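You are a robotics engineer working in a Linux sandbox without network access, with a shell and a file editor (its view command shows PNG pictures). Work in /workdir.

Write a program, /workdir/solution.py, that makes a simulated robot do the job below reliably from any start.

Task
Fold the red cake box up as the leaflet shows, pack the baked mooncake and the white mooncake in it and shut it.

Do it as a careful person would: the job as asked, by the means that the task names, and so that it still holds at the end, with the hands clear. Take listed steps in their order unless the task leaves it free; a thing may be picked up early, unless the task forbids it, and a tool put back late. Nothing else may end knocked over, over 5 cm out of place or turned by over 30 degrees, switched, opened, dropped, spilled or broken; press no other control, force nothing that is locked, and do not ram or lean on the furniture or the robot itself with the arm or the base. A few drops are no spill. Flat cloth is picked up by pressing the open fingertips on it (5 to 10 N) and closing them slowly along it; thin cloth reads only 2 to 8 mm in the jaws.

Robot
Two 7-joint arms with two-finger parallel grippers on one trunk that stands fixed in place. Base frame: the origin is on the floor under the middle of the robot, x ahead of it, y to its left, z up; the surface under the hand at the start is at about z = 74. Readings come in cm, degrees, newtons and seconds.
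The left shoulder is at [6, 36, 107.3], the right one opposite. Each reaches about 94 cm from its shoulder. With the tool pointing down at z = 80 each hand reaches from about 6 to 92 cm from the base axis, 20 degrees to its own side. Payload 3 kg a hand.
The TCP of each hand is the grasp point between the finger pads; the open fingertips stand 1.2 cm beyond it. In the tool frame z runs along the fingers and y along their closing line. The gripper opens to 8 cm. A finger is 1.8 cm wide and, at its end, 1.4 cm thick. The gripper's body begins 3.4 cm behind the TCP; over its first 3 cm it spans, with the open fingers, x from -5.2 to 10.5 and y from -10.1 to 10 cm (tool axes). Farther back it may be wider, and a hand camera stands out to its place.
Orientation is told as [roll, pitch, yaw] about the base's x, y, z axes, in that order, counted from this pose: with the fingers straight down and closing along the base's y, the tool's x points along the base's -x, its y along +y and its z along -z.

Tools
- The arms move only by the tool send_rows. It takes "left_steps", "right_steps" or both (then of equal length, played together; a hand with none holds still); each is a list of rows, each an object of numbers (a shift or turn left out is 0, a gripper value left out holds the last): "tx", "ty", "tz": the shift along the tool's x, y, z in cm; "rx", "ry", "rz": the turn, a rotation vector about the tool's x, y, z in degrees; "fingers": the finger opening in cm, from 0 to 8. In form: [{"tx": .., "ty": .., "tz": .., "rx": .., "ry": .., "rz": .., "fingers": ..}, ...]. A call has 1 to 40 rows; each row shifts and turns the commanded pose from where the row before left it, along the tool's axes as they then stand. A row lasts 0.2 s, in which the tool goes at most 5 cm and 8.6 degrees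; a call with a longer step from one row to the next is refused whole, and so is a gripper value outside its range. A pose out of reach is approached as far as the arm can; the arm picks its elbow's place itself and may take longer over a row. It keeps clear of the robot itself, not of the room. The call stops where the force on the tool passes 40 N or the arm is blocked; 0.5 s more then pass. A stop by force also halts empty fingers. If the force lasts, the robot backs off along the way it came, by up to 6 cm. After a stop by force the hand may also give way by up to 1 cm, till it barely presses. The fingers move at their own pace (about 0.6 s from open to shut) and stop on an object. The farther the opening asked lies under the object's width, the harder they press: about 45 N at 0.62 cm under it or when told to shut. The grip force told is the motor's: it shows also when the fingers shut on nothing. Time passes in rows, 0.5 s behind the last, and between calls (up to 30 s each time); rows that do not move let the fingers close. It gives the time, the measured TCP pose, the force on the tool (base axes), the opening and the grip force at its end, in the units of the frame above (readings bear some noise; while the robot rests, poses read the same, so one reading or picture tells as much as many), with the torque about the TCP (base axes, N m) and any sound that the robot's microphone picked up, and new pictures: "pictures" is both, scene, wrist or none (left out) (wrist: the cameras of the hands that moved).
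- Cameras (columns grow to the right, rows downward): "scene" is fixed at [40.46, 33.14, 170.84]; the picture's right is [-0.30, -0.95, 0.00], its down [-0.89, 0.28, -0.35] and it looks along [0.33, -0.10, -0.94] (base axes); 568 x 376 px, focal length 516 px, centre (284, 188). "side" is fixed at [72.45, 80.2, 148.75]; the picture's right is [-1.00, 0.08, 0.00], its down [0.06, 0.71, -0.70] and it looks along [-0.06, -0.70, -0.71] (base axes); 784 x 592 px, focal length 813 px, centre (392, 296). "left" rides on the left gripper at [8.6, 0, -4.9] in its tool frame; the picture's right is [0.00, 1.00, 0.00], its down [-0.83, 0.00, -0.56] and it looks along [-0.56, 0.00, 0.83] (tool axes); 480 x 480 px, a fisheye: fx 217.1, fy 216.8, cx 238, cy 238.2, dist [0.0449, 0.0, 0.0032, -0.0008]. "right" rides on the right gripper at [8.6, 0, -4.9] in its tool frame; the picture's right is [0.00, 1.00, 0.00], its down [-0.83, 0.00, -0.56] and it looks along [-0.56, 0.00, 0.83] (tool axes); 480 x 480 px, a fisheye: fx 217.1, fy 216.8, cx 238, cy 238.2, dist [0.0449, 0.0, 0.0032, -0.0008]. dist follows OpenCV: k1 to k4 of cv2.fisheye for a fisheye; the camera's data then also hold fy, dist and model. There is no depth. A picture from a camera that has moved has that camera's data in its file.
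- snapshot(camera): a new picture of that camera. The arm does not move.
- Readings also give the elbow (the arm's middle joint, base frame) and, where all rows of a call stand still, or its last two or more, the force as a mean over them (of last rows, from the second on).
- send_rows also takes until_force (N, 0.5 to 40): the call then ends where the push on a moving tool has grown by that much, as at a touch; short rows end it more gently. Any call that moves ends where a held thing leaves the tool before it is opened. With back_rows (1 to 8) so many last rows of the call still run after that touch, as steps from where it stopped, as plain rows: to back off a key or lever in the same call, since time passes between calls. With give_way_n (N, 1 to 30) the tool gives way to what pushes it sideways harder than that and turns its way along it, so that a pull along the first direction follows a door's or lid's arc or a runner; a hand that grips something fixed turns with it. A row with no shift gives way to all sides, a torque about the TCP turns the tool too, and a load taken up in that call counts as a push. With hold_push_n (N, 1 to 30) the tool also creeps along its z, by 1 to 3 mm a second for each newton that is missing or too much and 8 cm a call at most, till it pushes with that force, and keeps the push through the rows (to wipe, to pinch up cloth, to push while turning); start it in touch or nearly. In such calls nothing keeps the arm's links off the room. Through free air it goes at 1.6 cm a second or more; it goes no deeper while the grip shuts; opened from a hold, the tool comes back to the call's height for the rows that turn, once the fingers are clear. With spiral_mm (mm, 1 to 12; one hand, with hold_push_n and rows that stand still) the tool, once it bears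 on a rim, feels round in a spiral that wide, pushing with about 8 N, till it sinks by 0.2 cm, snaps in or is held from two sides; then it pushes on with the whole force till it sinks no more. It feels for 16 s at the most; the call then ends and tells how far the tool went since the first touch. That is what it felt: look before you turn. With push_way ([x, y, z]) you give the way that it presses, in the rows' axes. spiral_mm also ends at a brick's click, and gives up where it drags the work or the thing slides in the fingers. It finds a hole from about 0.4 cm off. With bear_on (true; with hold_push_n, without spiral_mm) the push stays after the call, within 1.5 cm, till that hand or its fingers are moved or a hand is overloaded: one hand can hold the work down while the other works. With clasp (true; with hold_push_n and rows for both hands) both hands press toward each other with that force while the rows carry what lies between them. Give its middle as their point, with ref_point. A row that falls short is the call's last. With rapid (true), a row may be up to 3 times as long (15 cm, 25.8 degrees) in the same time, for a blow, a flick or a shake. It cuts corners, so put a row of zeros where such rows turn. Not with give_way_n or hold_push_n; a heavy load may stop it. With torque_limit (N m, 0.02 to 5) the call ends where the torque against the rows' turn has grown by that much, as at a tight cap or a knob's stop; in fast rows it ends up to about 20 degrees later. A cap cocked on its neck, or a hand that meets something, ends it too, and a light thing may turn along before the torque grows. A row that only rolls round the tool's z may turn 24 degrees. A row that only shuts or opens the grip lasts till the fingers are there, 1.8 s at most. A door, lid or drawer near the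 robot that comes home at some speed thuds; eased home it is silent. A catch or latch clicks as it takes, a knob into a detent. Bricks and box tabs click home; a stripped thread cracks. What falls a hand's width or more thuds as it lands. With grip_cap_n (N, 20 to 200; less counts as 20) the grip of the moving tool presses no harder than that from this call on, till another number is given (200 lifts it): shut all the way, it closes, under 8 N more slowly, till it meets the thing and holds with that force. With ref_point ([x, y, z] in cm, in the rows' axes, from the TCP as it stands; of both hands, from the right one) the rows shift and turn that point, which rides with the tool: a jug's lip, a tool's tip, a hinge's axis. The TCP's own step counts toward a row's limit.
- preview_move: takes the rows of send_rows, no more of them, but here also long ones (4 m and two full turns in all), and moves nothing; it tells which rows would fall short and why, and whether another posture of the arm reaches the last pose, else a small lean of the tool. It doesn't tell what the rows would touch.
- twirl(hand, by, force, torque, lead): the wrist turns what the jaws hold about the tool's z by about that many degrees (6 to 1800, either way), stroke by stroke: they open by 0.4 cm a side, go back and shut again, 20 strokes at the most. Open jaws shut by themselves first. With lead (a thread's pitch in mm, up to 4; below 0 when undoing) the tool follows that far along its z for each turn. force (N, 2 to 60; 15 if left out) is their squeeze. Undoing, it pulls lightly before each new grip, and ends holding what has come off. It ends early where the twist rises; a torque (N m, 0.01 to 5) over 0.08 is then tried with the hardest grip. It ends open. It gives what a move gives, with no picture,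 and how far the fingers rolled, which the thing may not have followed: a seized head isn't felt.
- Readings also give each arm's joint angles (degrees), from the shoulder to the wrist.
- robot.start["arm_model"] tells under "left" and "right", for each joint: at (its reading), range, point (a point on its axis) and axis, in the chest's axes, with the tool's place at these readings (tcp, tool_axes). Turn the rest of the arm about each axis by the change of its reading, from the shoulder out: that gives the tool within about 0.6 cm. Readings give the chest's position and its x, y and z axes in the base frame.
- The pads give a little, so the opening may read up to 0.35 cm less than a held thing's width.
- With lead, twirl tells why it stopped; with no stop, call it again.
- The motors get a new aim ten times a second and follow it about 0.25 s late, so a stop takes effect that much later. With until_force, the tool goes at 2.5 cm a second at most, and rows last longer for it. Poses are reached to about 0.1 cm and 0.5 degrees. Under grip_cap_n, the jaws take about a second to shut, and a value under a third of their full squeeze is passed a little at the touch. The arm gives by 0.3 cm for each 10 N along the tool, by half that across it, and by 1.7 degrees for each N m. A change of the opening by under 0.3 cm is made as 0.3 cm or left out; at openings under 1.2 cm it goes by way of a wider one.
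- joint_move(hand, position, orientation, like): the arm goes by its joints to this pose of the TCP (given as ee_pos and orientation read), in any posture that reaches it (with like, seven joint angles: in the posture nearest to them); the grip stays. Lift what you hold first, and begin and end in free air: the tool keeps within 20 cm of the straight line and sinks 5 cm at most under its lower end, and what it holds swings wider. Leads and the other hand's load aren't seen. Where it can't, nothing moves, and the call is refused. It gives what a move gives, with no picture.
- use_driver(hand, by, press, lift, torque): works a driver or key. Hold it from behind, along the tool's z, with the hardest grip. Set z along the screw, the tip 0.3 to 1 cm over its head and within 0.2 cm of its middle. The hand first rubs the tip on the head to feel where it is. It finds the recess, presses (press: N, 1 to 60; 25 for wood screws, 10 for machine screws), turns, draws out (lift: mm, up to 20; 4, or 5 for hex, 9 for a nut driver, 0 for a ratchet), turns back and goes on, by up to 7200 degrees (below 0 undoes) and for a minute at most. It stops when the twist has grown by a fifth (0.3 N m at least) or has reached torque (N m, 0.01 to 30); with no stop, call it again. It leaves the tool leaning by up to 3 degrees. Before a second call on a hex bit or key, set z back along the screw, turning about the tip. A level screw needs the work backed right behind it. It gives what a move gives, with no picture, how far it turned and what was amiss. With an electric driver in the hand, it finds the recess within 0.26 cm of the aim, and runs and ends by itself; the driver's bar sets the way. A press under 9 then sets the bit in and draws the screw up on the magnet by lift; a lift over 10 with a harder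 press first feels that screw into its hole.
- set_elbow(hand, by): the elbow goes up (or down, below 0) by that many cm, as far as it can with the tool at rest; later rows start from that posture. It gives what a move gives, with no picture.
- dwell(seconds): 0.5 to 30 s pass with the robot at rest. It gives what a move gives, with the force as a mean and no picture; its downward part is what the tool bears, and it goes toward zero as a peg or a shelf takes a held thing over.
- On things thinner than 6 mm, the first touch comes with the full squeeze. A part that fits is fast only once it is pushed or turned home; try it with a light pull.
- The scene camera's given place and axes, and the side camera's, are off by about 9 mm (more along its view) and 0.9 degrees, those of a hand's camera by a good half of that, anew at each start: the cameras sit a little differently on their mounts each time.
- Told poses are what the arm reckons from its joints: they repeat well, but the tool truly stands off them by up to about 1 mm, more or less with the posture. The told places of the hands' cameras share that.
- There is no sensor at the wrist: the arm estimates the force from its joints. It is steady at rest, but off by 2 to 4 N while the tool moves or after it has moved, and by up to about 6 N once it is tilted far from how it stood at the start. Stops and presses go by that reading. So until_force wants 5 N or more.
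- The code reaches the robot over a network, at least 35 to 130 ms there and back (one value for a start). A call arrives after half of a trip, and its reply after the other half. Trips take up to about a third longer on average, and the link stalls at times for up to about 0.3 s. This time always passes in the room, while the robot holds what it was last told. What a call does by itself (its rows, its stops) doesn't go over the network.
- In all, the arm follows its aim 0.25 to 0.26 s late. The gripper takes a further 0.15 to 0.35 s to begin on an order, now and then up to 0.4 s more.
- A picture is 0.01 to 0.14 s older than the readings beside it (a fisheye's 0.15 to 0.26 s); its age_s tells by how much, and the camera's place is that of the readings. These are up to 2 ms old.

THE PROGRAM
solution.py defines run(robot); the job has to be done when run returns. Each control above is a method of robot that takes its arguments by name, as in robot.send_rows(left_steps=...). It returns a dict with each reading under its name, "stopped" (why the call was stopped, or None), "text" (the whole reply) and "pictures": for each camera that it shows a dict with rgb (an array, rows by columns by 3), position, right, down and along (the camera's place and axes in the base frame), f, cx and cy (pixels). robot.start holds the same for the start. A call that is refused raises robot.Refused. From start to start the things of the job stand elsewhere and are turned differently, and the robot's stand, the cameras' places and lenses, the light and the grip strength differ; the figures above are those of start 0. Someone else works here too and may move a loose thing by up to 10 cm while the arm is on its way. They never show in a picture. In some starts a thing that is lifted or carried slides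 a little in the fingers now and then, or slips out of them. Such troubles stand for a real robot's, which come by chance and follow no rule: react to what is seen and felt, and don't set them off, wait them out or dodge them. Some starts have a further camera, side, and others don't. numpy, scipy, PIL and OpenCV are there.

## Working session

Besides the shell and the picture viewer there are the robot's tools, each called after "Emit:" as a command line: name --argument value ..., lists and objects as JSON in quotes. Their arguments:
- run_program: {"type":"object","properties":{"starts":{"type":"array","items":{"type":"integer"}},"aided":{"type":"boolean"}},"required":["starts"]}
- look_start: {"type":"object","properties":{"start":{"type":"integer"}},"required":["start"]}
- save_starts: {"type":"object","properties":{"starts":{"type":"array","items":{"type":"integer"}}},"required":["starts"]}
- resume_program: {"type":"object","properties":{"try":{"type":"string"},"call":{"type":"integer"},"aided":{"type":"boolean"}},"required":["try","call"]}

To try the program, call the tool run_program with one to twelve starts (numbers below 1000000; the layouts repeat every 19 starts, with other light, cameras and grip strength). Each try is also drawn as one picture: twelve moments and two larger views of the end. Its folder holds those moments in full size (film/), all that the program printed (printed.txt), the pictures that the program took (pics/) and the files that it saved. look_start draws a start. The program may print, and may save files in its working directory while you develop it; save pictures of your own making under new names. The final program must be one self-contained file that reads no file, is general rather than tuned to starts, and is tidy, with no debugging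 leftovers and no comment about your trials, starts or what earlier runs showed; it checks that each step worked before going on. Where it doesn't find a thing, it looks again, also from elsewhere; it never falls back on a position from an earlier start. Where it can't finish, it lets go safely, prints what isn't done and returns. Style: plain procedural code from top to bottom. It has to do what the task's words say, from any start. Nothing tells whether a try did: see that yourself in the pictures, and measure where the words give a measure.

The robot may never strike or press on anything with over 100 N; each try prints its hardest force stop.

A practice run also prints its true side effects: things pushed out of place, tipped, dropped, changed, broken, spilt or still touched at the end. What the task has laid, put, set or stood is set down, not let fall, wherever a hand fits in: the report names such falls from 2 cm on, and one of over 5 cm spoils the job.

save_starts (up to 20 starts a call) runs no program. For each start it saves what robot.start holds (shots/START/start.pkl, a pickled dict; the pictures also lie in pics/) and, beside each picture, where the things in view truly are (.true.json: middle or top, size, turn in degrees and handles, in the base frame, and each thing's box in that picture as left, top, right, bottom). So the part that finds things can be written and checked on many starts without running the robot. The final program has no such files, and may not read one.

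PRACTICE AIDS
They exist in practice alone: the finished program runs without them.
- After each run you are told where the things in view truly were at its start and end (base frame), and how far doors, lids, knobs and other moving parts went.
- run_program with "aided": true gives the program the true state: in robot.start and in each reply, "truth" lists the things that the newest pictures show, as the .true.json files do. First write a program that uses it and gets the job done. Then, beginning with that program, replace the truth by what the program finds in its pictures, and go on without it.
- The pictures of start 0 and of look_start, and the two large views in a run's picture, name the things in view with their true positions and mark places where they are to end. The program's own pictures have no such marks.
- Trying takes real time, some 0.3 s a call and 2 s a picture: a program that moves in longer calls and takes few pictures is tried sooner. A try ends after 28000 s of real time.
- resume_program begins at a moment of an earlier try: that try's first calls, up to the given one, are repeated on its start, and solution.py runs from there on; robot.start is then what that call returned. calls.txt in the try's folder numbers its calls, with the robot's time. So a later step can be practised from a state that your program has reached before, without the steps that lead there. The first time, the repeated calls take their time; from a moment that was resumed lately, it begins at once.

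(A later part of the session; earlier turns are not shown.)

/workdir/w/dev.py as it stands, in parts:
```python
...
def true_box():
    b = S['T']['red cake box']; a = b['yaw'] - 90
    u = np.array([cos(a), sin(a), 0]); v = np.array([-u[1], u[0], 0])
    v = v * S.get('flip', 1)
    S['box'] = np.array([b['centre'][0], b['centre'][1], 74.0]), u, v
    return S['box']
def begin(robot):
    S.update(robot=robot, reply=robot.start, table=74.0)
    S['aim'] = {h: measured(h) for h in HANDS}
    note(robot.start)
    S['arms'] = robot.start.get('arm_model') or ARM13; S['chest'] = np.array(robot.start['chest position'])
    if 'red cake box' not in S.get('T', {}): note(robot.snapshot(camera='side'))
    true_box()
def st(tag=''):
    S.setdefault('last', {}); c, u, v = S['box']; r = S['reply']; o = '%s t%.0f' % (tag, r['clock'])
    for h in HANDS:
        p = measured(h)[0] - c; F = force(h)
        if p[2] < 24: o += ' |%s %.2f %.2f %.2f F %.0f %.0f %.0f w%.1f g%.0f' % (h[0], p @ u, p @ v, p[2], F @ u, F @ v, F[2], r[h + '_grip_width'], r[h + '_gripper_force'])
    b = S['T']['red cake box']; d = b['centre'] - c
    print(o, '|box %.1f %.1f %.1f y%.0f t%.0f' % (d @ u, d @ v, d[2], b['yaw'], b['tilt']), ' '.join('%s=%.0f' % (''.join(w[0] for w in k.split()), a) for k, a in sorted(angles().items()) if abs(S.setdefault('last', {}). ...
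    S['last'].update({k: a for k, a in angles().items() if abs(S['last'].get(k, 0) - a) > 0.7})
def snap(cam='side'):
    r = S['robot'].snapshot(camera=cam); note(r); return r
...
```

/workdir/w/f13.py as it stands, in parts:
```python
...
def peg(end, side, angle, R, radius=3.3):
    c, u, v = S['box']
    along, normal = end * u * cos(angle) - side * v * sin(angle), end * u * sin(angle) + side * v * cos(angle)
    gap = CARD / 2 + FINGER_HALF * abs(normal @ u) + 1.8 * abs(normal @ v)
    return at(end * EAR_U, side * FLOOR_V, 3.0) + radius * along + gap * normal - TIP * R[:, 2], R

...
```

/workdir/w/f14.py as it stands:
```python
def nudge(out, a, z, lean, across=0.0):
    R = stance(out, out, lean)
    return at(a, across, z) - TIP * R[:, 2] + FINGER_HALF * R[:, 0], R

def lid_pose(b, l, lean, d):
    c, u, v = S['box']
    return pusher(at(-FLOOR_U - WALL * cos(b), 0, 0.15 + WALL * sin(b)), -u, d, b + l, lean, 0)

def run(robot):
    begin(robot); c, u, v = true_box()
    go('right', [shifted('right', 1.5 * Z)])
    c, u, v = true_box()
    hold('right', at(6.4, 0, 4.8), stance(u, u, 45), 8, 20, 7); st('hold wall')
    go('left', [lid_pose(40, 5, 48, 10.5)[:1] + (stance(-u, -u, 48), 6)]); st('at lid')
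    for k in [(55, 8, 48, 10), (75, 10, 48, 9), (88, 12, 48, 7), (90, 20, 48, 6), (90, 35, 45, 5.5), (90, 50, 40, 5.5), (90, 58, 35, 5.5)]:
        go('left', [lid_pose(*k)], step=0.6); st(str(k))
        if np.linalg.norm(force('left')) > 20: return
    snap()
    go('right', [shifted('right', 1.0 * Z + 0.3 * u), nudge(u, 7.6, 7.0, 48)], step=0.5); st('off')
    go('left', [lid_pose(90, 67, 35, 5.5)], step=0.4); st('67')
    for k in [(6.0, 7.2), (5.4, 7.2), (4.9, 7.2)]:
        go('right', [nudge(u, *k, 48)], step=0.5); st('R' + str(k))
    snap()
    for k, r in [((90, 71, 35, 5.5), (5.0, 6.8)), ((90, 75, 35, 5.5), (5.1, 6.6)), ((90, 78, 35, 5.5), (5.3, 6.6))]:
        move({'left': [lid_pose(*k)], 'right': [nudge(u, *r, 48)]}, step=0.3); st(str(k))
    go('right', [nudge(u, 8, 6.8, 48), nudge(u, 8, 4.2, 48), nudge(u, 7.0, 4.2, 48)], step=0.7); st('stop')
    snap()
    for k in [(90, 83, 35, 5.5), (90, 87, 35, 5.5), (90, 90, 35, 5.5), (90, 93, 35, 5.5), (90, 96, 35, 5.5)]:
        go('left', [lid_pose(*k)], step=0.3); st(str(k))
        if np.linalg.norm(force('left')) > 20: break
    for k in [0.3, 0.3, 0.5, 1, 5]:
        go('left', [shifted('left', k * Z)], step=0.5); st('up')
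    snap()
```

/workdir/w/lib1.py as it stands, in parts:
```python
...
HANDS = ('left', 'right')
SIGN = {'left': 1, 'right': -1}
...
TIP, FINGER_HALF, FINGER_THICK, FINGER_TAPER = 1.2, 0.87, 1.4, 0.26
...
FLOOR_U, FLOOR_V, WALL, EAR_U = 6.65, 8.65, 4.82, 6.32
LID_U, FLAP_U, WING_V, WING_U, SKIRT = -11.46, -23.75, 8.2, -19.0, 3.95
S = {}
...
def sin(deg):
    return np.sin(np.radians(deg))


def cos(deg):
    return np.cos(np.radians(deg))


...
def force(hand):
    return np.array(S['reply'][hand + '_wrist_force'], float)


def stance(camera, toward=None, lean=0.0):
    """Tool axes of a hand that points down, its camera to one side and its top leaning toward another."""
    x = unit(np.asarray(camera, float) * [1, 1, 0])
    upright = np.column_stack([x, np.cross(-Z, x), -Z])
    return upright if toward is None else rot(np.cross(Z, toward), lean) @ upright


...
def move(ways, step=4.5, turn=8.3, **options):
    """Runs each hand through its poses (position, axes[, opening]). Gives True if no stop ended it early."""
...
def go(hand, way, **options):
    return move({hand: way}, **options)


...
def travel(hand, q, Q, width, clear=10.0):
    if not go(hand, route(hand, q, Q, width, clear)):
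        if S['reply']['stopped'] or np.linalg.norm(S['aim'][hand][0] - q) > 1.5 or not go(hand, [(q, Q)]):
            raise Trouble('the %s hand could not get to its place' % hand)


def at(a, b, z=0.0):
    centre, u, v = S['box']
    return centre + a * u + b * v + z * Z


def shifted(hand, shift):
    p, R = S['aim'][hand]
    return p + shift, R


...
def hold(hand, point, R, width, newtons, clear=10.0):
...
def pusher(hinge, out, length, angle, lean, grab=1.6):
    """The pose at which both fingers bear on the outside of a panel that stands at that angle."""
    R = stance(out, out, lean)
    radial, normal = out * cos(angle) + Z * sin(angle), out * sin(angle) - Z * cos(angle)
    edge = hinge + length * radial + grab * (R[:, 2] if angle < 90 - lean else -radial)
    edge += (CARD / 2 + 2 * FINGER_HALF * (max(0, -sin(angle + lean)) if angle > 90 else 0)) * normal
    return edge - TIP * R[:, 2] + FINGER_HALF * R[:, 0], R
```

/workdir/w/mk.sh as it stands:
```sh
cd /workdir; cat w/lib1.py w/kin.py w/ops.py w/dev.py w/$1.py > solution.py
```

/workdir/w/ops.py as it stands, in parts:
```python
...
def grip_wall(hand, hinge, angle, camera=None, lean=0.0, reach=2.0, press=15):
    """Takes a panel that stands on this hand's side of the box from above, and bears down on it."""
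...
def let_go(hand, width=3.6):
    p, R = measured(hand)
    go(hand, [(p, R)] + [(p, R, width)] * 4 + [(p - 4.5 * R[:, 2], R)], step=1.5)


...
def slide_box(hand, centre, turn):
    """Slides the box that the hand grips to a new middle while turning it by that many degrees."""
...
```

```bash
cd /workdir; head -14 runs/032_start13/printed.txt | cut -c1-200
```

```text
  ! right None [-0.12  0.04 -0.71] [-0.   0.2 -0. ] 
hold wall t402 |l -25.56 -0.20 5.00 F 2 1 -1 w8.0 g0 |r 6.61 -0.00 6.66 F -2 -6 22 w8.0 g0 |box 0.0 0.0 0.2 y0 t0 bw=40 fw=90 iw=98 lbe=92 llw=98 ls=90 l=7 lf=87 rbe=90 rlw=91 rs=90 wt=82 
at lid t404 |l -19.40 0.07 10.62 F 0 -1 -2 w6.0 g0 |r 6.62 0.01 6.66 F -2 -5 22 w8.0 g0 |box 0.0 0.0 0.2 y0 t0  
(55, 8, 48, 10) t406 |l -15.62 0.09 13.04 F -0 -1 -2 w6.0 g0 |r 6.66 0.04 6.66 F -2 -5 21 w8.0 g0 |box 0.0 0.0 0.2 y0 t0 bw=55 l=7 
(75, 10, 48, 9) t409 |l -10.32 0.08 13.97 F -0 -0 -2 w6.0 g0 |r 6.68 0.07 6.67 F -1 -2 21 w8.0 g0 |box 0.0 0.0 0.2 y0 t1 bw=74 l=10 
(88, 12, 48, 7) t411 |l -7.19 -0.04 12.05 F -1 -0 -1 w6.0 g0 |r 6.70 0.08 6.67 F -1 -1 20 w8.0 g0 |box 0.0 0.1 0.3 y0 t1 bw=88 l=12 
(90, 20, 48, 6) t412 |l -6.28 0.00 10.88 F -0 -1 -1 w6.0 g0 |r 6.77 0.09 6.65 F 0 -2 21 w8.0 g0 |box 0.1 0.1 0.3 y0 t2 bw=91 l=18 
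(90, 35, 45, 5.5) t413 |l -5.10 0.05 9.93 F -2 2 -0 w6.0 g0 |r 6.72 0.09 6.65 F -0 -1 21 w8.0 g0 |box 0.1 0.1 0.2 y0 t1 l=34 
(90, 50, 40, 5.5) t414 |l -4.03 0.02 9.08 F -1 2 1 w6.0 g0 |r 6.67 0.11 6.62 F -2 -2 21 w8.0 g0 |box 0.1 0.1 0.2 y0 t0 l=48 
(90, 58, 35, 5.5) t415 |l -3.63 0.05 8.70 F -3 1 -0 w6.0 g1 |r 6.66 0.11 6.62 F -2 -2 20 w8.0 g0 |box 0.1 0.1 0.2 y0 t0 l=55 
off t418 |l -3.46 0.01 8.72 F -0 -0 2 w6.0 g0 |r 9.07 -0.03 7.15 F -2 -0 -2 w8.0 g0 |box 0.3 -0.0 0.1 y0 t0  
67 t418 |l -3.13 0.01 8.22 F -1 -2 2 w6.0 g0 |r 9.05 -0.05 7.15 F -2 -0 -2 w8.0 g0 |box 0.3 -0.0 0.1 y0 t0 l=64 
R(6.0, 7.2) t420 |l -3.12 0.02 8.19 F -0 -2 2 w6.0 g0 |r 7.46 -0.05 7.33 F 0 -1 -1 w8.0 g0 |box 0.3 -0.0 0.1 y0 t0 lf=95 
R(5.4, 7.2) t421 |l -3.13 0.02 8.19 F -1 -2 2 w6.0 g0 |r 6.95 -0.06 7.32 F 1 -0 -0 w8.0 g0 |box 0.3 -0.0 0.1 y0 t0 lf=104 
```

```bash
cd /workdir
tail -16 runs/032_start13/calls.txt | tr '\n' ';'; python - <<'E'
import re
s=open('w/f14.py').read()
head=s[:s.index('def run')]
open('w/f15.py','w').write(head+'''def run(robot):
    begin(robot); c, u, v = true_box()
    for k in range(4):
        go('left', [shifted('left', -0.25 * Z)] * 3); st('press')
    go('right', [nudge(u, 7.5, 7.5, 48), nudge(u, 3.8, 7.5, 48), nudge(u, 3.8, 6.3, 48)], step=1); st('R')
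    for k in range(6):
        go('right', [shifted('right', -0.25 * Z)] * 3); st('press R')
        if force('right')[2] > 25: break
    snap()
    robot.dwell(seconds=20)
    go('left', [shifted('left', 3 * Z - 3 * u)], step=0.5); st('L off')
    for k in [0.5, 0.5, 0.5, 1, 3, 5]:
        go('right', [shifted('right', k * Z + 0.5 * k * u)], step=0.5); st('up')
    snap()
''')
E
sh w/mk.sh f15
```

```text
247 422.6 s send_rows;248 423.3 s send_rows;249 424.1 s send_rows;250 426.6 s send_rows;251 426.7 s snapshot;252 427.7 s send_rows;253 428.4 s send_rows;254 429.2 s send_rows;255 429.9 s send_rows;256 430.7 s send_rows;257 431.5 s send_rows;258 432.2 s send_rows;259 433.0 s send_rows;260 433.9 s send_rows;261 436.5 s send_rows;262 436.5 s snapshot;
```

Emit:
resume_program --try "032_start13" --call 256 --aided true

```text
start 13: the program ran to its end; ended at 476 s after 20 calls; force stops 0; side effects: cake box lid is still touched; picture: runs/033_start13/film.png
truly, at the start (base frame, cm): red cake box middle [49.4, -31.2, 74.1], turned 94.0 degrees; baked mooncake middle [90.2, -31.5, 76.1], turned 7.0 degrees; red cake box inside top [49.2, -31.2, 74.3], turned 94.0 degrees; white mooncake middle [81.4, -29.5, 76.1], turned 7.0 degrees; red cake box back wall middle [40.3, -31.8, 74.1], turned to -0.0 degrees (shut 90.0, open 0.0); red cake box lid middle [31.8, -32.4, 74.1], turned to -0.0 degrees (shut 90.0, open 0.0); red cake box left lid wing middle [32.2, -42.4, 74.1], turned to 0.0 degrees (shut 90.0, open 0.0); red cake box left back ear middle [41.2, -42.8, 74.1], turned to 0.0 degrees (shut 90.0, open 0.0); red cake box lid flap middle [23.7, -33.0, 74.1], turned to 0.0 degrees (shut 90.0, open 0.0); red cake box right lid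 wing middle [30.8, -22.5, 74.1], turned to 0.0 degrees (shut 90.0, open 0.0); red cake box left side middle [50.2, -42.2, 74.1], turned to 0.0 degrees (shut 90.0, open 0.0); red cake box right back ear middle [39.6, -20.8, 74.1], turned to 0.0 degrees (shut 90.0, open 0.0); red cake box right side middle [48.6, -20.1, 74.1], turned to 0.0 degrees (shut 90.0, open 0.0); red cake box front wall middle [58.4, -30.5, 74.1], turned to -0.0 degrees (shut 90.0, open 0.0); red cake box left front ear middle [59.4, -41.5, 74.1], turned to -0.0 degrees (shut 90.0, open 0.0); red cake box wall top middle [61.2, -30.3, 74.1], turned to -0.0 degrees (shut 90.0, open 0.0)
truly, at the end (base frame, cm): red cake box middle [49.3, -19.5, 74.1], turned 0.0 degrees; baked mooncake middle [90.2, -31.5, 76.1], turned 7.0 degrees; white mooncake middle [81.4, -29.5, 76.1], turned 7.0 degrees; red cake box lid middle [49.3, -16.6, 83.0], turned to 59.6 degrees (shut 90.0, open 0.0); red cake box back wall middle [49.4, -12.4, 76.5], turned to 78.7 degrees (shut 90.0, open 0.0); red cake box left back ear middle [43.4, -13.1, 76.5], turned to 88.9 degrees (shut 90.0, open 0.0); red cake box lid flap middle [49.3, -22.5, 85.6], turned to 87.8 degrees (shut 90.0, open 0.0); red cake box right back ear middle [55.3, -13.2, 76.6], turned to 88.8 degrees (shut 90.0, open 0.0); red cake box left lid wing middle [41.4, -17.9, 81.8], turned to 98.2 degrees (shut 90.0, open 0.0); red cake box right lid wing middle [57.5, -18.0, 81.8], turned to 91.1 degrees (shut 90.0, open 0.0); red cake box wall top middle [49.3, -25.9, 79.0], turned to 81.5 degrees (shut 90.0, open 0.0); red cake box left side middle [40.7, -19.5, 76.6], turned to 90.1 degrees (shut 90.0, open 0.0); red cake box right side middle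 [58.0, -19.6, 76.6], turned to 89.8 degrees (shut 90.0, open 0.0); red cake box inner wall middle [49.3, -25.5, 76.7], turned to 97.6 degrees (shut 90.0, open 0.0); red cake box front wall middle [49.3, -26.2, 76.6], turned to 89.5 degrees (shut 90.0, open 0.0); cake box leaflet middle [56.8, -61.5, 87.3], turned -162.0 degrees
truly, parts that move: red cake box back wall turns from 90 (shut) to 0 (open) degrees: -0 at the start, -0 to 90.6 on the way, 78.7 at the end; red cake box lid turns from 90 (shut) to 0 (open) degrees: -0 at the start, -0 to 92.7 on the way, 59.6 at the end; red cake box left lid wing turns from 90 (shut) to 0 (open) degrees: 0 at the start, 0 to 98.3 on the way, 98.2 at the end; red cake box left back ear turns from 90 (shut) to 0 (open) degrees: 0 at the start, 0 to 91.6 on the way, 88.9 at the end; red cake box lid flap turns from 90 (shut) to 0 (open) degrees: 0 at the start, 0 to 115.4 on the way, 87.8 at the end; red cake box right lid wing turns from 90 (shut) to 0 (open) degrees: 0 at the start, 0 to 91.3 on the way, 91.1 at the end; red cake box left side turns from 90 (shut) to 0 (open) degrees: 0 at the start, 0 to 90.1 on the way, 90.1 at the end; red cake box right back ear turns from 90 (shut) to 0 (open) degrees: 0 at the start, 0 to 90.8 on the way, 88.8 at the end
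press t432 |l -2.77 -0.06 6.40 F -2 -3 8 w6.0 g0 |r 8.26 -0.16 4.39 F 0 -1 -1 w8.0 g0 |box 0.0 0.0 0.1 y0 t0 bw=91 fw=90 iw=98 lbe=92 llw=98 ls=90 l=92 lf=88 rbe=90 rlw=91 rs=90 wt=82 
press t433 |l -2.77 -0.05 6.39 F -3 -4 12 w6.0 g0 |r 8.26 -0.17 4.39 F 1 -1 -1 w8.0 g0 |box 0.0 0.0 0.1 y0 t0  
press t434 |l -2.77 -0.05 6.38 F -4 -5 19 w6.0 g0 |r 8.26 -0.18 4.40 F 1 -1 -1 w8.0 g0 |box 0.0 0.0 0.1 y0 t0  
press t435 |l -2.77 -0.04 6.38 F -5 -6 23 w6.0 g0 |r 8.26 -0.19 4.41 F 1 -1 -1 w8.0 g0 |box 0.0 0.0 0.1 y0 t0  
R t438 |l -2.75 -0.03 6.38 F -4 -6 23 w6.0 g0 |r 5.24 0.01 6.51 F -0 0 -0 w8.0 g0 |box 0.0 0.0 0.1 y0 t0  
press R t439 |l -2.75 -0.02 6.38 F -4 -5 22 w6.0 g0 |r 5.18 -0.03 6.30 F -0 1 -1 w8.0 g0 |box 0.1 -0.0 0.1 y0 t0  
press R t440 |l -2.75 -0.02 6.38 F -4 -5 22 w6.0 g0 |r 5.19 -0.06 6.02 F -1 -1 0 w8.0 g0 |box 0.1 -0.0 0.1 y0 t0  
press R t442 |l -2.74 -0.01 6.38 F -3 -5 22 w6.0 g0 |r 5.20 -0.01 5.99 F -2 -4 8 w8.0 g0 |box 0.1 -0.0 0.1 y0 t0  
press R t443 |l -2.74 -0.01 6.38 F -4 -4 22 w6.0 g0 |r 5.20 -0.01 5.98 F -2 -4 15 w8.0 g0 |box 0.1 -0.0 0.1 y0 t0  
press R t444 |l -2.74 -0.01 6.38 F -4 -3 21 w6.0 g0 |r 5.21 -0.01 5.96 F -2 -6 25 w8.0 g0 |box 0.1 -0.0 0.1 y0 t0  
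L off t467 |l -5.75 -0.12 8.23 F 1 -2 -2 w6.0 g0 |r 5.23 0.04 5.96 F -0 -5 25 w8.0 g0 |box 0.1 0.1 0.1 y0 t0 lbe=90 
up t468 |l -5.74 -0.09 8.19 F 1 -2 -2 w6.0 g0 |r 5.28 0.02 5.98 F -5 -1 9 w8.0 g0 |box 0.1 0.1 0.2 y0 t0  
up t469 |l -5.72 -0.08 8.19 F 1 -2 -2 w6.0 g0 |r 5.72 0.03 6.20 F -1 -1 -0 w8.0 g0 |box 0.4 0.1 0.1 y-1 t0 bw=90 
up t470 |l -5.72 -0.08 8.19 F 1 -2 -2 w6.0 g0 |r 5.98 -0.00 6.70 F -0 -1 -0 w8.0 g0 |box 0.4 0.1 0.2 y-1 t0 bw=87 
up t471 |l -5.72 -0.08 8.18 F 0 -1 -2 w6.0 g0 |r 6.44 0.02 7.70 F -0 -0 -1 w8.0 g0 |box 0.4 0.1 0.1 y-1 t0 bw=87 l=85 lf=92 rbe=90 
up t473 |l -5.73 -0.08 8.21 F -0 -1 -1 w6.0 g0 |r 7.95 0.05 10.73 F -0 -1 -2 w8.0 g0 |box 0.4 0.1 0.1 y-1 t0 bw=79 lbe=89 l=60 lf=88 
up t476 |l -5.73 -0.08 8.20 F -0 -1 -1 w6.0 g0 |r 10.47 0.10 15.66 F -1 -1 -2 w8.0 g0 |box 0.4 0.1 0.1 y0 t0 rbe=89
```

```bash
cd /workdir
python - <<'E'
s=open('w/f14.py').read()
head=s[:s.index('def run')]
s=open('w/f13.py').read()
head+=s[s.index('def peg'):s.index('def run')]
open('w/h2.py','w').write(head)
open('w/f16.py','w').write(head+'''
def flap_pose(l, f, lean=48, r=2.8):
    c, u, v = S['box']
    hinge = np.array([-FLOOR_U + 12.29 * sin(l), 4.97 + 12.29 * cos(l)])
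    a = 90 - l - f
    edge = hinge + r * np.array([cos(a), sin(a)]) + (0.15 + 2 * FINGER_HALF * max(0, sin(a + 90 - lean))) * np.array([-sin(a), cos(a)])
    return nudge(u, *edge, lean)

def run(robot):
    begin(robot); c, u, v = true_box()
    hold('right', at(-13.8, 0), stance(u, u, 20), 7, 25); st('hold lid')
    H = at(FLAP_U, 0, 0.15)
    arc = lambda a: pusher(H, -u, SKIRT, a, np.interp(a, [15, 45, 90, 150], [35, 12, 15, 45]), np.interp(a, [0, 20, 75, 100, 135, 170], [1.7, 0.8, 1.5, 1.3, 1.0, 0.3]))
    p, R = arc(-2)
    travel('left', p - 2 * u, R, 5); go('left', [(p, R)], step=0.6)
    for a0, a1 in [(0, 95), (95, 35)]:
        ok = go('left', [arc(a) for a in np.linspace(a0, a1, int(abs(a1 - a0) / 8) + 2)[1:]]); st('F %d' % a1)
    move({h: [shifted(h, 8 * Z + SIGN[h] * -3 * u)] for h in HANDS})
    go('left', [shifted('left', np.array([0, 22, 4.]))])
    c, u, v = true_box()
    grip_wall('right', at(0, FLOOR_V, 0.15), 90, -u, 0, press=0)
    slide_box('right', np.array([49, -19., 74]), 0)
    let_go('right'); c, u, v = true_box()
    hold('right', at(6.4, 0, 4.8), stance(u, u, 45), 8, 20, 10); st('hold wall')
    R = stance(-u, -u, 5)
    for side in (1, -1):
        travel('left', peg(-1, side, 68, R)[0], R, 0, 8.5)
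        go('left', [peg(-1, side, a, R) for a in np.r_[np.linspace(68, 178, 12), np.linspace(170, 75, 8)]] + [(peg(-1, side, 75, R)[0] + 4 * Z, R)]); st('rest')
    p, R = nudge(-u, -22.4, -1.6, 48)
    travel('left', p - 3 * u, R, 6); go('left', [(p, R)], step=0.6)
    go('left', [lid_pose(b, min(b, 10), 48, 10.5) for b in np.linspace(0, 40, 9)], step=0.8); st('40')
    for k in [(55, 8, 48, 10), (75, 10, 48, 9), (88, 12, 48, 7), (90, 20, 48, 6), (90, 33, 45, 5.5)]:
        go('left', [lid_pose(*k)], step=0.6); st(str(k))
        if np.linalg.norm(force('left')) > 20: return
    go('right', [shifted('right', 0.8 * Z), nudge(u, 7.0, 6.5, 45), nudge(u, 7.0, 4.3, 45)], step=0.7); st('stop')
    for k in [(90, 50, 40, 5.5), (90, 65, 35, 5.5)]:
        go('left', [lid_pose(*k)], step=0.6); st(str(k))
    snap()
    go('right', [nudge(u, 10, 4.3, 45), nudge(u, 10, 11.3, 48), flap_pose(64, 35)], step=1.5); st('over flap')
    for f in (60, 80, 95, 108):
        go('right', [flap_pose(64, f)], step=0.4); st('R %d' % f)
    snap()
    for k, r in [((90, 71, 35, 5.5), (5.2, 6.8)), ((90, 75, 35, 5.5), (5.3, 6.6)), ((90, 78, 35, 5.5), (5.4, 6.6))]:
        move({'left': [lid_pose(*k)], 'right': [nudge(u, *r, 48)]}, step=0.3); st(str(k))
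    go('right', [nudge(u, 8, 6.8, 48), nudge(u, 8, 4.3, 48), nudge(u, 7.0, 4.3, 48)], step=0.7); st('stop')
    for k in [(90, 85, 35, 5.5), (90, 90, 35, 5.5), (90, 95, 35, 5.5)]:
        go('left', [lid_pose(*k)], step=0.3); st(str(k))
        if np.linalg.norm(force('left')) > 20: break
    for k in [0.5, 1, 5]:
        go('left', [shifted('left', k * (Z - u))], step=0.5); st('up')
    go('right', [shifted('right', 3 * u + 8 * Z)]); st('R off')
    for i in range(3):
        S['reply'] = robot.dwell(seconds=10); snap(); st('dwell')
''')
E
sh w/mk.sh f16
```

```text
(no output)
```

Emit:
resume_program --try "026_start13" --call 166 --aided true

```text
start 13: the program ran to its end; ended at 430 s after 56 calls; force stops 0; side effects: none; picture: runs/034_start13/film.png
truly, at the start (base frame, cm): red cake box middle [49.4, -31.2, 74.1], turned 94.0 degrees; baked mooncake middle [90.2, -31.5, 76.1], turned 7.0 degrees; red cake box inside top [49.2, -31.2, 74.3], turned 94.0 degrees; white mooncake middle [81.4, -29.5, 76.1], turned 7.0 degrees; red cake box back wall middle [40.3, -31.8, 74.1], turned to -0.0 degrees (shut 90.0, open 0.0); red cake box lid middle [31.8, -32.4, 74.1], turned to -0.0 degrees (shut 90.0, open 0.0); red cake box left lid wing middle [32.2, -42.4, 74.1], turned to 0.0 degrees (shut 90.0, open 0.0); red cake box left back ear middle [41.2, -42.8, 74.1], turned to 0.0 degrees (shut 90.0, open 0.0); red cake box lid flap middle [23.7, -33.0, 74.1], turned to 0.0 degrees (shut 90.0, open 0.0); red cake box right lid wing middle [30.8, -22.5, 74.1], turned to 0.0 degrees (shut 90.0, open 0.0); red cake box left side middle [50.2, -42.2, 74.1], turned to 0.0 degrees (shut 90.0, open 0.0); red cake box right back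 ear middle [39.6, -20.8, 74.1], turned to 0.0 degrees (shut 90.0, open 0.0); red cake box right side middle [48.6, -20.1, 74.1], turned to 0.0 degrees (shut 90.0, open 0.0); red cake box front wall middle [58.4, -30.5, 74.1], turned to -0.0 degrees (shut 90.0, open 0.0); red cake box left front ear middle [59.4, -41.5, 74.1], turned to -0.0 degrees (shut 90.0, open 0.0); red cake box wall top middle [61.2, -30.3, 74.1], turned to -0.0 degrees (shut 90.0, open 0.0)
truly, at the end (base frame, cm): red cake box middle [49.0, -18.7, 74.1], turned 0.0 degrees; baked mooncake middle [90.2, -31.5, 76.1], turned 7.0 degrees; red cake box inside top [49.0, -18.5, 74.3], turned 0.0 degrees; white mooncake middle [81.4, -29.5, 76.1], turned 7.0 degrees; red cake box wall top middle [49.0, -25.1, 79.0], turned to 81.1 degrees (shut 90.0, open 0.0); red cake box front wall middle [49.0, -25.4, 76.6], turned to 89.5 degrees (shut 90.0, open 0.0); red cake box inner wall middle [49.0, -24.7, 76.7], turned to 98.0 degrees (shut 90.0, open 0.0); red cake box left back ear middle [43.1, -12.2, 76.5], turned to 85.3 degrees (shut 90.0, open 0.0); red cake box right back ear middle [55.0, -12.1, 76.6], turned to 84.2 degrees (shut 90.0, open 0.0); red cake box back wall middle [49.0, -9.6, 74.0], turned to -3.3 degrees (shut 90.0, open 0.0); red cake box left side middle [40.4, -18.7, 76.6], turned to 90.6 degrees (shut 90.0, open 0.0); red cake box right side middle [57.7, -18.7, 76.6], turned to 89.7 degrees (shut 90.0, open 0.0); red cake box lid middle [49.1, -1.1, 73.2], turned to -2.6 degrees (shut 90.0, open 0.0); red cake box left lid wing middle [41.1, -0.7, 75.0], turned to 98.3 degrees (shut 90.0, open 0.0); red cake box right lid wing middle [57.2, -0.7, 75.0], turned to 91.3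 degrees (shut 90.0, open 0.0); red cake box lid flap middle [49.1, 6.7, 73.6], turned to 36.0 degrees (shut 90.0, open 0.0)
truly, parts that move: red cake box back wall turns from 90 (shut) to 0 (open) degrees: -0 at the start, -7.1 to -0 on the way, -3.3 at the end; red cake box lid turns from 90 (shut) to 0 (open) degrees: -0 at the start, -7.1 to 0.1 on the way, -2.6 at the end; red cake box left lid wing turns from 90 (shut) to 0 (open) degrees: 0 at the start, 0 to 98.4 on the way, 98.3 at the end; red cake box left back ear turns from 90 (shut) to 0 (open) degrees: 0 at the start, 0 to 85.4 on the way, 85.3 at the end; red cake box lid flap turns from 90 (shut) to 0 (open) degrees: 0 at the start, 0 to 96.1 on the way, 36 at the end; red cake box right lid wing turns from 90 (shut) to 0 (open) degrees: 0 at the start, 0 to 91.3 on the way, 91.3 at the end; red cake box left side turns from 90 (shut) to 0 (open) degrees: 0 at the start, 0 to 90.6 on the way, 90.6 at the end; red cake box right back ear turns from 90 (shut) to 0 (open) degrees: 0 at the start, 0 to 84.2 on the way, 84.2 at the end
 0.02 9.94 F -1 1 -2 w6.1 g0 |r 8.31 0.03 4.56 F -0 -2 -1 w8.0 g0 |box 0.0 0.0 0.1 y0 t0  
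(90, 50, 40, 5.5) t375 |l -3.92 -0.02 9.04 F 1 0 -1 w6.1 g0 |r 8.31 0.02 4.57 F -0 -1 0 w8.0 g0 |box 0.0 0.0 0.1 y0 t0  
(90, 65, 35, 5.5) t376 |l -3.23 0.05 8.21 F 0 -1 -2 w6.1 g0 |r 8.30 0.03 4.56 F -1 -1 -0 w8.0 g0 |box 0.0 0.0 0.1 y0 t0  
over flap t379 |l -3.20 0.00 8.22 F 2 -0 -2 w6.1 g0 |r 8.68 0.01 11.19 F 0 -1 -0 w8.0 g0 |box 0.0 0.0 0.1 y0 t0  
R 60 t380 |l -3.20 0.01 8.21 F 2 -0 -2 w6.1 g0 |r 8.28 0.03 9.34 F 1 -0 -1 w8.0 g0 |box 0.0 0.0 0.1 y0 t0  
R 80 t382 |l -3.20 0.01 8.22 F 2 -0 -2 w6.1 g0 |r 7.57 0.04 8.35 F 0 -2 0 w8.0 g0 |box 0.0 0.0 0.1 y0 t0  
R 95 t382 |l -3.21 0.01 8.21 F 2 -0 -2 w6.1 g0 |r 6.87 -0.03 8.03 F -0 0 -1 w8.0 g0 |box 0.0 0.0 0.1 y0 t0  
R 108 t383 |l -3.21 0.01 8.22 F 2 -0 -2 w6.1 g0 |r 6.28 -0.00 7.84 F 0 0 0 w8.0 g0 |box 0.0 0.0 0.1 y0 t0  
(90, 71, 35, 5.5) t385 |l -3.01 -0.05 7.87 F 1 -1 -1 w6.1 g0 |r 6.56 -0.02 7.00 F -0 -0 -2 w8.0 g0 |box 0.0 0.0 0.1 y0 t0  
(90, 75, 35, 5.5) t385 |l -2.92 -0.02 7.60 F 0 -1 -0 w6.1 g0 |r 6.66 0.02 6.78 F -0 -0 -2 w8.0 g0 |box 0.0 0.0 0.1 y0 t0  
(90, 78, 35, 5.5) t386 |l -2.82 0.01 7.43 F 0 -0 -1 w6.1 g0 |r 6.77 0.05 6.80 F -1 -1 -2 w8.0 g0 |box 0.0 0.0 0.1 y0 t0  
stop t389 |l -2.83 0.01 7.43 F 0 -0 -0 w6.1 g0 |r 8.39 0.02 4.49 F 0 -0 -1 w8.0 g0 |box 0.0 0.0 0.1 y0 t0  
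(90, 85, 35, 5.5) t390 |l -2.61 0.03 6.94 F -1 0 -1 w6.1 g0 |r 8.40 0.02 4.50 F 1 -0 -0 w8.0 g0 |box 0.0 0.0 0.1 y0 t0  
(90, 90, 35, 5.5) t391 |l -2.50 -0.02 6.61 F 1 -0 -0 w6.1 g0 |r 8.39 0.01 4.50 F 0 -1 -1 w8.0 g0 |box 0.0 0.0 0.1 y0 t0  
(90, 95, 35, 5.5) t392 |l -2.41 0.03 6.29 F -0 -1 -0 w6.1 g0 |r 8.39 0.02 4.50 F 0 -0 -0 w8.0 g0 |box 0.0 0.0 0.1 y0 t0  
up t393 |l -2.94 0.01 6.79 F 1 -1 -2 w6.1 g0 |r 8.39 0.02 4.50 F 0 -1 -1 w8.0 g0 |box 0.0 0.0 0.1 y0 t0  
up t394 |l -3.93 0.01 7.76 F -0 0 -1 w6.1 g0 |r 8.39 0.02 4.50 F -0 -1 -1 w8.0 g0 |box 0.0 0.0 0.1 y0 t0  
up t397 |l -8.84 -0.02 12.73 F 0 -0 -2 w6.1 g0 |r 8.40 0.02 4.50 F 0 -0 -0 w8.0 g0 |box 0.0 0.0 0.1 y0 t0  
R off t398 |l -8.84 0.00 12.73 F 2 -0 -2 w6.1 g0 |r 11.39 -0.06 12.49 F -0 0 -2 w8.0 g0 |box 0.0 0.0 0.1 y0 t0  
dwell t409 |l -8.82 -0.03 12.73 F 2 -1 -2 w6.1 g0 |r 11.41 -0.01 12.50 F -0 -0 -2 w8.0 g0 |box 0.0 0.0 0.1 y0 t0  
dwell t419 |l -8.82 -0.03 12.73 F 2 -0 -1 w6.1 g0 |r 11.41 -0.01 12.50 F -1 -0 -2 w8.0 g0 |box 0.0 0.0 0.1 y0 t0  
dwell t430 |l -8.82 -0.03 12.73 F 2 -0 -2 w6.1 g0 |r 11.41 -0.01 12.50 F -1 0 -2 w8.0 g0 |box 0.0 0.0 0.1 y0 t0
```

```bash
cd /workdir; head -18 runs/034_start13/printed.txt | cut -c1-200
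```

```text
hold lid t308 |l -42.45 3.16 13.09 F -1 -1 -1 w5.0 g0 |r -14.31 0.01 1.73 F 0 -6 25 w7.0 g1 |box 0.0 0.0 0.2 y0 t0 fw=90 iw=98 lbe=76 lfe=90 llw=98 ls=91 rbe=80 rlw=91 rs=89 wt=81 
F 95 t314 |l -24.90 -0.02 3.74 F -4 -1 -1 w5.0 g0 |r -14.28 0.05 1.72 F 3 -7 25 w7.0 g1 |box 0.0 0.0 0.2 y0 t0 lf=96 
F 35 t316 |l -27.90 -0.07 2.25 F -0 -0 -1 w5.0 g0 |r -14.28 0.05 1.72 F 2 -6 24 w7.0 g1 |box 0.0 0.0 0.2 y0 t0 lf=47 
hold wall t341 |l -36.06 2.88 14.19 F 1 -1 -1 w5.0 g0 |r 6.48 -0.02 6.67 F -2 -6 18 w8.0 g0 |box 0.0 0.0 0.2 y0 t0 bw=-1 rs=90 
rest t348 |l -8.71 5.85 8.20 F -0 -1 -1 w0.0 g33 |r 6.49 -0.00 6.67 F -1 -5 18 w8.0 g0 |box 0.0 0.0 0.2 y0 t0 rbe=84 
rest t354 |l -8.65 -5.85 8.19 F 0 0 -0 w0.0 g31 |r 6.49 0.01 6.67 F -1 -5 17 w8.0 g0 |box 0.0 0.0 0.2 y0 t0 lbe=85 
40 t363 |l -18.57 -0.07 11.36 F -0 -0 -2 w6.1 g0 |r 6.50 0.03 6.67 F -2 -5 17 w8.0 g0 |box 0.0 0.0 0.2 y0 t0 bw=-3 l=-3 lf=36 
(55, 8, 48, 10) t365 |l -15.54 -0.07 13.11 F -0 -0 -2 w6.1 g0 |r 6.50 0.03 6.67 F -2 -6 18 w8.0 g0 |box 0.0 0.0 0.2 y0 t0  
(75, 10, 48, 9) t367 |l -10.28 -0.05 13.87 F 0 1 -1 w6.1 g0 |r 6.50 0.03 6.67 F -2 -6 18 w8.0 g0 |box 0.0 0.0 0.2 y0 t0  
(88, 12, 48, 7) t369 |l -7.17 -0.01 12.07 F -0 -2 -2 w6.1 g0 |r 6.52 0.02 6.64 F -2 -6 18 w8.0 g0 |box 0.0 0.0 0.2 y0 t0  
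(90, 20, 48, 6) t370 |l -6.14 -0.08 10.84 F -1 0 0 w6.1 g0 |r 6.52 0.02 6.64 F -2 -6 18 w8.0 g0 |box 0.0 0.0 0.2 y0 t0  
(90, 33, 45, 5.5) t372 |l -5.18 -0.01 9.97 F -1 1 -2 w6.1 g0 |r 6.52 0.02 6.64 F -2 -6 18 w8.0 g0 |box 0.0 0.0 0.2 y0 t0  
stop t374 |l -5.18 0.02 9.94 F -1 1 -2 w6.1 g0 |r 8.31 0.03 4.56 F -0 -2 -1 w8.0 g0 |box 0.0 0.0 0.1 y0 t0  
(90, 50, 40, 5.5) t375 |l -3.92 -0.02 9.04 F 1 0 -1 w6.1 g0 |r 8.31 0.02 4.57 F -0 -1 0 w8.0 g0 |box 0.0 0.0 0.1 y0 t0  
(90, 65, 35, 5.5) t376 |l -3.23 0.05 8.21 F 0 -1 -2 w6.1 g0 |r 8.30 0.03 4.56 F -1 -1 -0 w8.0 g0 |box 0.0 0.0 0.1 y0 t0  
over flap t379 |l -3.20 0.00 8.22 F 2 -0 -2 w6.1 g0 |r 8.68 0.01 11.19 F 0 -1 -0 w8.0 g0 |box 0.0 0.0 0.1 y0 t0  
R 60 t380 |l -3.20 0.01 8.21 F 2 -0 -2 w6.1 g0 |r 8.28 0.03 9.34 F 1 -0 -1 w8.0 g0 |box 0.0 0.0 0.1 y0 t0  
R 80 t382 |l -3.20 0.01 8.22 F 2 -0 -2 w6.1 g0 |r 7.57 0.04 8.35 F 0 -2 0 w8.0 g0 |box 0.0 0.0 0.1 y0 t0  
```

```bash
cd /workdir; sed -n '178,190p' runs/034_start13/calls.txt | tr '\n' ';'; python - <<'E'
s=open('w/f16.py').read()
a=s.index("    hold('right', at(-13.8"); b=s.index("    hold('right', at(6.4")
s=s[:a]+s[b:]
s=s.replace("np.r_[np.linspace(68, 178, 12), np","np.r_[np.linspace(68, 179, 12), 179, 179, 179, np")
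s=s.replace("travel('left', p - 3 * u, R, 6); go('left', [(p, R)], step=0.6)","travel('left', p - 6.5 * u, R, 6); go('left', [(p, R)], step=1.5); st('under')")
open('w/f17.py','w').write(s)
E
sh w/mk.sh f17
```

```text
178 327.8 s send_rows;179 328.5 s send_rows;180 330.9 s send_rows;181 333.5 s send_rows;182 339.4 s send_rows;183 340.8 s send_rows;184 343.0 s send_rows;185 347.8 s send_rows;186 349.5 s send_rows;187 354.3 s send_rows;188 357.0 s send_rows;189 358.5 s send_rows;190 363.3 s send_rows;
```

Emit:
resume_program --try "034_start13" --call 181 --aided true

```text
start 13: the program ran to its end; ended at 431 s after 41 calls; force stops 0; side effects: cake box flap is still touched; picture: runs/035_start13/film.png
truly, at the start (base frame, cm): red cake box middle [49.4, -31.2, 74.1], turned 94.0 degrees; baked mooncake middle [90.2, -31.5, 76.1], turned 7.0 degrees; red cake box inside top [49.2, -31.2, 74.3], turned 94.0 degrees; white mooncake middle [81.4, -29.5, 76.1], turned 7.0 degrees; red cake box back wall middle [40.3, -31.8, 74.1], turned to -0.0 degrees (shut 90.0, open 0.0); red cake box lid middle [31.8, -32.4, 74.1], turned to -0.0 degrees (shut 90.0, open 0.0); red cake box left lid wing middle [32.2, -42.4, 74.1], turned to 0.0 degrees (shut 90.0, open 0.0); red cake box left back ear middle [41.2, -42.8, 74.1], turned to 0.0 degrees (shut 90.0, open 0.0); red cake box lid flap middle [23.7, -33.0, 74.1], turned to 0.0 degrees (shut 90.0, open 0.0); red cake box right lid wing middle [30.8, -22.5, 74.1], turned to 0.0 degrees (shut 90.0, open 0.0); red cake box left side middle [50.2, -42.2, 74.1], turned to 0.0 degrees (shut 90.0, open 0.0); red cake box right back ear middle [39.6, -20.8, 74.1], turned to 0.0 degrees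 (shut 90.0, open 0.0); red cake box right side middle [48.6, -20.1, 74.1], turned to 0.0 degrees (shut 90.0, open 0.0); red cake box front wall middle [58.4, -30.5, 74.1], turned to -0.0 degrees (shut 90.0, open 0.0); red cake box left front ear middle [59.4, -41.5, 74.1], turned to -0.0 degrees (shut 90.0, open 0.0); red cake box wall top middle [61.2, -30.3, 74.1], turned to -0.0 degrees (shut 90.0, open 0.0)
truly, at the end (base frame, cm): red cake box middle [48.9, -30.2, 74.2], turned 0.0 degrees; baked mooncake middle [90.2, -31.5, 76.1], turned 7.0 degrees; red cake box inside top [48.9, -30.0, 74.3], turned 0.0 degrees; white mooncake middle [81.4, -29.5, 76.1], turned 7.0 degrees; red cake box lid flap middle [49.0, -11.6, 88.5], turned to -39.9 degrees (shut 90.0, open 0.0); red cake box lid middle [49.0, -16.8, 82.7], turned to 12.4 degrees (shut 90.0, open 0.0); red cake box wall top middle [48.9, -36.5, 79.0], turned to 81.3 degrees (shut 90.0, open 0.0); red cake box inner wall middle [48.9, -36.2, 76.7], turned to 97.7 degrees (shut 90.0, open 0.0); red cake box left lid wing middle [41.0, -18.1, 83.9], turned to 98.3 degrees (shut 90.0, open 0.0); red cake box front wall middle [48.9, -36.9, 76.6], turned to 89.5 degrees (shut 90.0, open 0.0); red cake box right lid wing middle [57.1, -18.2, 83.9], turned to 91.3 degrees (shut 90.0, open 0.0); red cake box right side middle [57.6, -30.2, 76.6], turned to 89.7 degrees (shut 90.0, open 0.0); red cake box left side middle [40.2, -30.2, 76.6], turned to 88.9 degrees (shut 90.0, open 0.0); red cake box right back ear middle [54.9, -23.8, 76.6], turned to 87.3 degrees (shut 90.0, open 0.0); red cake box left back ear middle [42.9, -23.8, 76.6], turned to 88.0 degrees (shut 90.0, open 0.0); red cake box back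 wall middle [48.9, -21.8, 75.9], turned to 44.8 degrees (shut 90.0, open 0.0)
truly, parts that move: red cake box back wall turns from 90 (shut) to 0 (open) degrees: -0 at the start, -1 to 90.5 on the way, 44.8 at the end; red cake box lid turns from 90 (shut) to 0 (open) degrees: -0 at the start, -0.1 to 32.3 on the way, 12.4 at the end; red cake box left lid wing turns from 90 (shut) to 0 (open) degrees: 0 at the start, 0 to 98.4 on the way, 98.3 at the end; red cake box left back ear turns from 90 (shut) to 0 (open) degrees: 0 at the start, 0 to 90.1 on the way, 88 at the end; red cake box lid flap turns from 90 (shut) to 0 (open) degrees: 0 at the start, -95.9 to 96.1 on the way, -39.9 at the end; red cake box right lid wing turns from 90 (shut) to 0 (open) degrees: 0 at the start, 0 to 91.3 on the way, 91.3 at the end; red cake box left side turns from 90 (shut) to 0 (open) degrees: 0 at the start, 0 to 90.6 on the way, 88.9 at the end; red cake box right back ear turns from 90 (shut) to 0 (open) degrees: 0 at the start, 0 to 90.1 on the way, 87.3 at the end
 9.05 F 0 -1 -2 w6.1 g0 |r 8.57 0.09 4.52 F -1 -2 -1 w8.0 g0 |box 9.9 -0.0 0.4 y0 t2 lbe=88 
(90, 65, 35, 5.5) t377 |l -3.27 -0.04 8.22 F 1 -1 -2 w6.1 g0 |r 8.55 0.10 4.53 F -1 -1 -2 w8.0 g0 |box 11.5 -0.1 0.3 y0 t1 bw=58 
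over flap t380 |l -3.26 -0.06 8.23 F 0 -1 -2 w6.1 g0 |r 8.88 -0.00 11.12 F -0 -0 -1 w8.0 g0 |box 11.6 -0.1 0.3 y0 t2 bw=57 
R 60 t381 |l -3.25 -0.03 8.20 F -0 0 -1 w6.1 g0 |r 8.42 0.12 9.22 F 0 -1 0 w8.0 g0 |box 11.7 -0.1 0.4 y0 t2  
R 80 t383 |l -3.26 -0.04 8.21 F -0 0 -2 w6.1 g0 |r 7.91 0.11 8.59 F 2 -1 10 w8.0 g0 |box 11.7 -0.1 0.1 y0 t0 bw=59 lf=-40 
R 95 t384 |l -3.25 -0.05 8.23 F -0 1 -2 w6.1 g0 |r 7.41 0.20 8.36 F 5 -2 12 w8.0 g0 |box 11.3 -0.0 0.1 y0 t0 bw=60 fw=90 
R 108 t385 |l -3.25 -0.05 8.22 F -1 0 -1 w6.1 g0 |r 6.89 0.29 8.26 F 7 -2 14 w8.0 g0 |box 10.9 0.1 0.1 y0 t0 bw=61 
(90, 71, 35, 5.5) t386 |l -3.05 -0.01 7.90 F 0 -0 -2 w6.1 g0 |r 6.77 0.10 6.94 F 0 -1 -1 w8.0 g0 |box 9.9 -0.0 0.2 y0 t0 bw=62 fw=90 
(90, 75, 35, 5.5) t387 |l -2.90 -0.06 7.65 F 0 -1 -2 w6.1 g0 |r 6.82 0.08 6.72 F -0 -1 0 w8.0 g0 |box 9.8 -0.0 0.1 y0 t0  
(90, 78, 35, 5.5) t387 |l -2.82 -0.03 7.38 F 1 -1 -1 w6.1 g0 |r 6.93 0.12 6.73 F -1 -0 -0 w8.0 g0 |box 9.9 -0.0 0.2 y0 t0  
stop t390 |l -2.81 -0.01 7.41 F 1 -1 -2 w6.1 g0 |r 8.57 0.09 4.42 F -0 -0 -2 w8.0 g0 |box 11.2 -0.1 0.2 y0 t0 bw=58 
(90, 85, 35, 5.5) t391 |l -2.71 0.00 7.00 F 1 -1 -1 w6.1 g0 |r 8.59 0.09 4.43 F -1 -0 -2 w8.0 g0 |box 11.5 -0.0 0.2 y0 t0 bw=57 
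(90, 90, 35, 5.5) t392 |l -2.56 -0.08 6.68 F -0 -0 -1 w6.1 g0 |r 8.60 0.09 4.42 F -0 -0 -2 w8.0 g0 |box 11.6 -0.0 0.1 y0 t0  
(90, 95, 35, 5.5) t393 |l -2.44 -0.02 6.30 F 0 -0 -2 w6.1 g0 |r 8.60 0.09 4.43 F -0 -0 -2 w8.0 g0 |box 11.6 -0.0 0.2 y0 t0 l=15 
up t394 |l -3.02 0.00 6.79 F -1 -1 -2 w6.1 g0 |r 8.59 0.10 4.42 F -0 -0 -2 w8.0 g0 |box 11.6 -0.0 0.2 y0 t0 bw=56 
up t395 |l -3.96 -0.04 7.78 F 0 -0 -2 w6.1 g0 |r 8.59 0.09 4.42 F -0 -0 -2 w8.0 g0 |box 11.5 -0.1 0.3 y0 t1  
up t399 |l -8.91 0.00 12.77 F 0 0 -2 w6.1 g0 |r 8.59 0.09 4.42 F -0 -0 -2 w8.0 g0 |box 11.5 -0.1 0.2 y0 t0 bw=45 l=12 
R off t400 |l -8.88 0.00 12.74 F 1 1 -1 w6.1 g0 |r 11.55 0.06 12.39 F -1 -2 -2 w8.0 g0 |box 11.5 -0.1 0.2 y0 t0  
dwell t410 |l -8.89 0.00 12.75 F 1 1 -1 w6.1 g0 |r 11.54 0.07 12.41 F -0 -2 -2 w8.0 g0 |box 11.5 -0.1 0.2 y0 t0  
dwell t421 |l -8.89 0.00 12.75 F 1 1 -0 w6.1 g0 |r 11.55 0.07 12.41 F -0 -2 -2 w8.0 g0 |box 11.5 -0.1 0.2 y0 t0  
dwell t431 |l -8.89 0.00 12.75 F 1 1 -1 w6.1 g0 |r 11.54 0.07 12.41 F -0 -2 -2 w8.0 g0 |box 11.5 -0.1 0.2 y0 t0
```

```bash
cd /workdir; head -11 runs/035_start13/printed.txt | cut -c1-200
```

```text
hold wall t341 |l -36.03 2.84 14.19 F 0 -1 -1 w5.0 g0 |r 6.66 0.12 6.63 F -2 -6 22 w8.0 g0 |box 0.0 0.0 0.2 y0 t0 bw=-1 fw=90 iw=98 lbe=76 lfe=90 ls=91 lf=47 rbe=80 rlw=91 rs=90 wt=81 
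rest t348 |l -8.75 5.76 8.19 F 0 -1 -2 w0.0 g32 |r 6.71 0.16 6.60 F -1 -4 18 w8.0 g0 |box 0.0 0.0 0.2 y0 t0 llw=98 rbe=87 
rest t356 |l -8.72 -5.86 8.17 F -0 -1 -0 w0.0 g32 |r 6.76 0.17 6.58 F -0 -4 18 w8.0 g0 |box 0.0 0.0 0.2 y0 t0 lbe=89 ls=89 
under t360 |l -23.88 -0.06 -1.45 F -0 -1 -2 w6.1 g0 |r 6.83 0.19 6.47 F 0 -1 14 w8.0 g0 |box 0.0 0.0 0.2 y0 t0 bw=1 fw=90 l=1 lf=49 
40 t364 |l -18.67 -0.05 11.34 F -2 0 -1 w6.1 g0 |r 6.96 0.23 6.46 F 4 -1 14 w8.0 g0 |box 0.0 0.0 0.4 y0 t2 bw=37 l=10 lf=16 
(55, 8, 48, 10) t366 |l -15.58 -0.06 13.08 F -2 -1 -0 w6.1 g0 |r 6.85 0.24 6.47 F 1 -1 14 w8.0 g0 |box 0.0 0.0 0.3 y0 t1 bw=53 l=10 lf=-8 
(75, 10, 48, 9) t368 |l -10.34 -0.04 13.94 F -3 1 -1 w6.1 g0 |r 6.83 0.24 6.47 F 1 -2 15 w8.0 g0 |box 0.0 0.0 0.2 y0 t0 bw=79 l=4 lf=-46 
(88, 12, 48, 7) t370 |l -7.29 0.02 12.16 F -4 1 3 w6.1 g0 |r 6.83 0.24 6.47 F 1 -1 14 w8.0 g0 |box 0.0 0.0 0.1 y0 t0 bw=90 lbe=90 l=8 lf=-96 rbe=90 
(90, 20, 48, 6) t372 |l -6.20 -0.05 10.93 F -2 1 1 w6.1 g0 |r 6.83 0.24 6.47 F 1 -1 15 w8.0 g0 |box 0.0 0.0 0.1 y0 t0 l=20 lf=-93 
(90, 33, 45, 5.5) t373 |l -5.30 -0.01 10.01 F -2 0 -1 w6.1 g0 |r 6.83 0.24 6.46 F 0 -1 14 w8.0 g0 |box 0.0 0.1 0.2 y0 t0 l=32 lf=-49 
stop t375 |l -5.21 -0.01 9.97 F 0 -1 -2 w6.1 g0 |r 8.58 0.10 4.51 F -1 -2 -1 w8.0 g0 |box 7.5 -0.0 0.6 y0 t4 bw=59 fw=90 l=16 lf=-45 rbe=88 
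```

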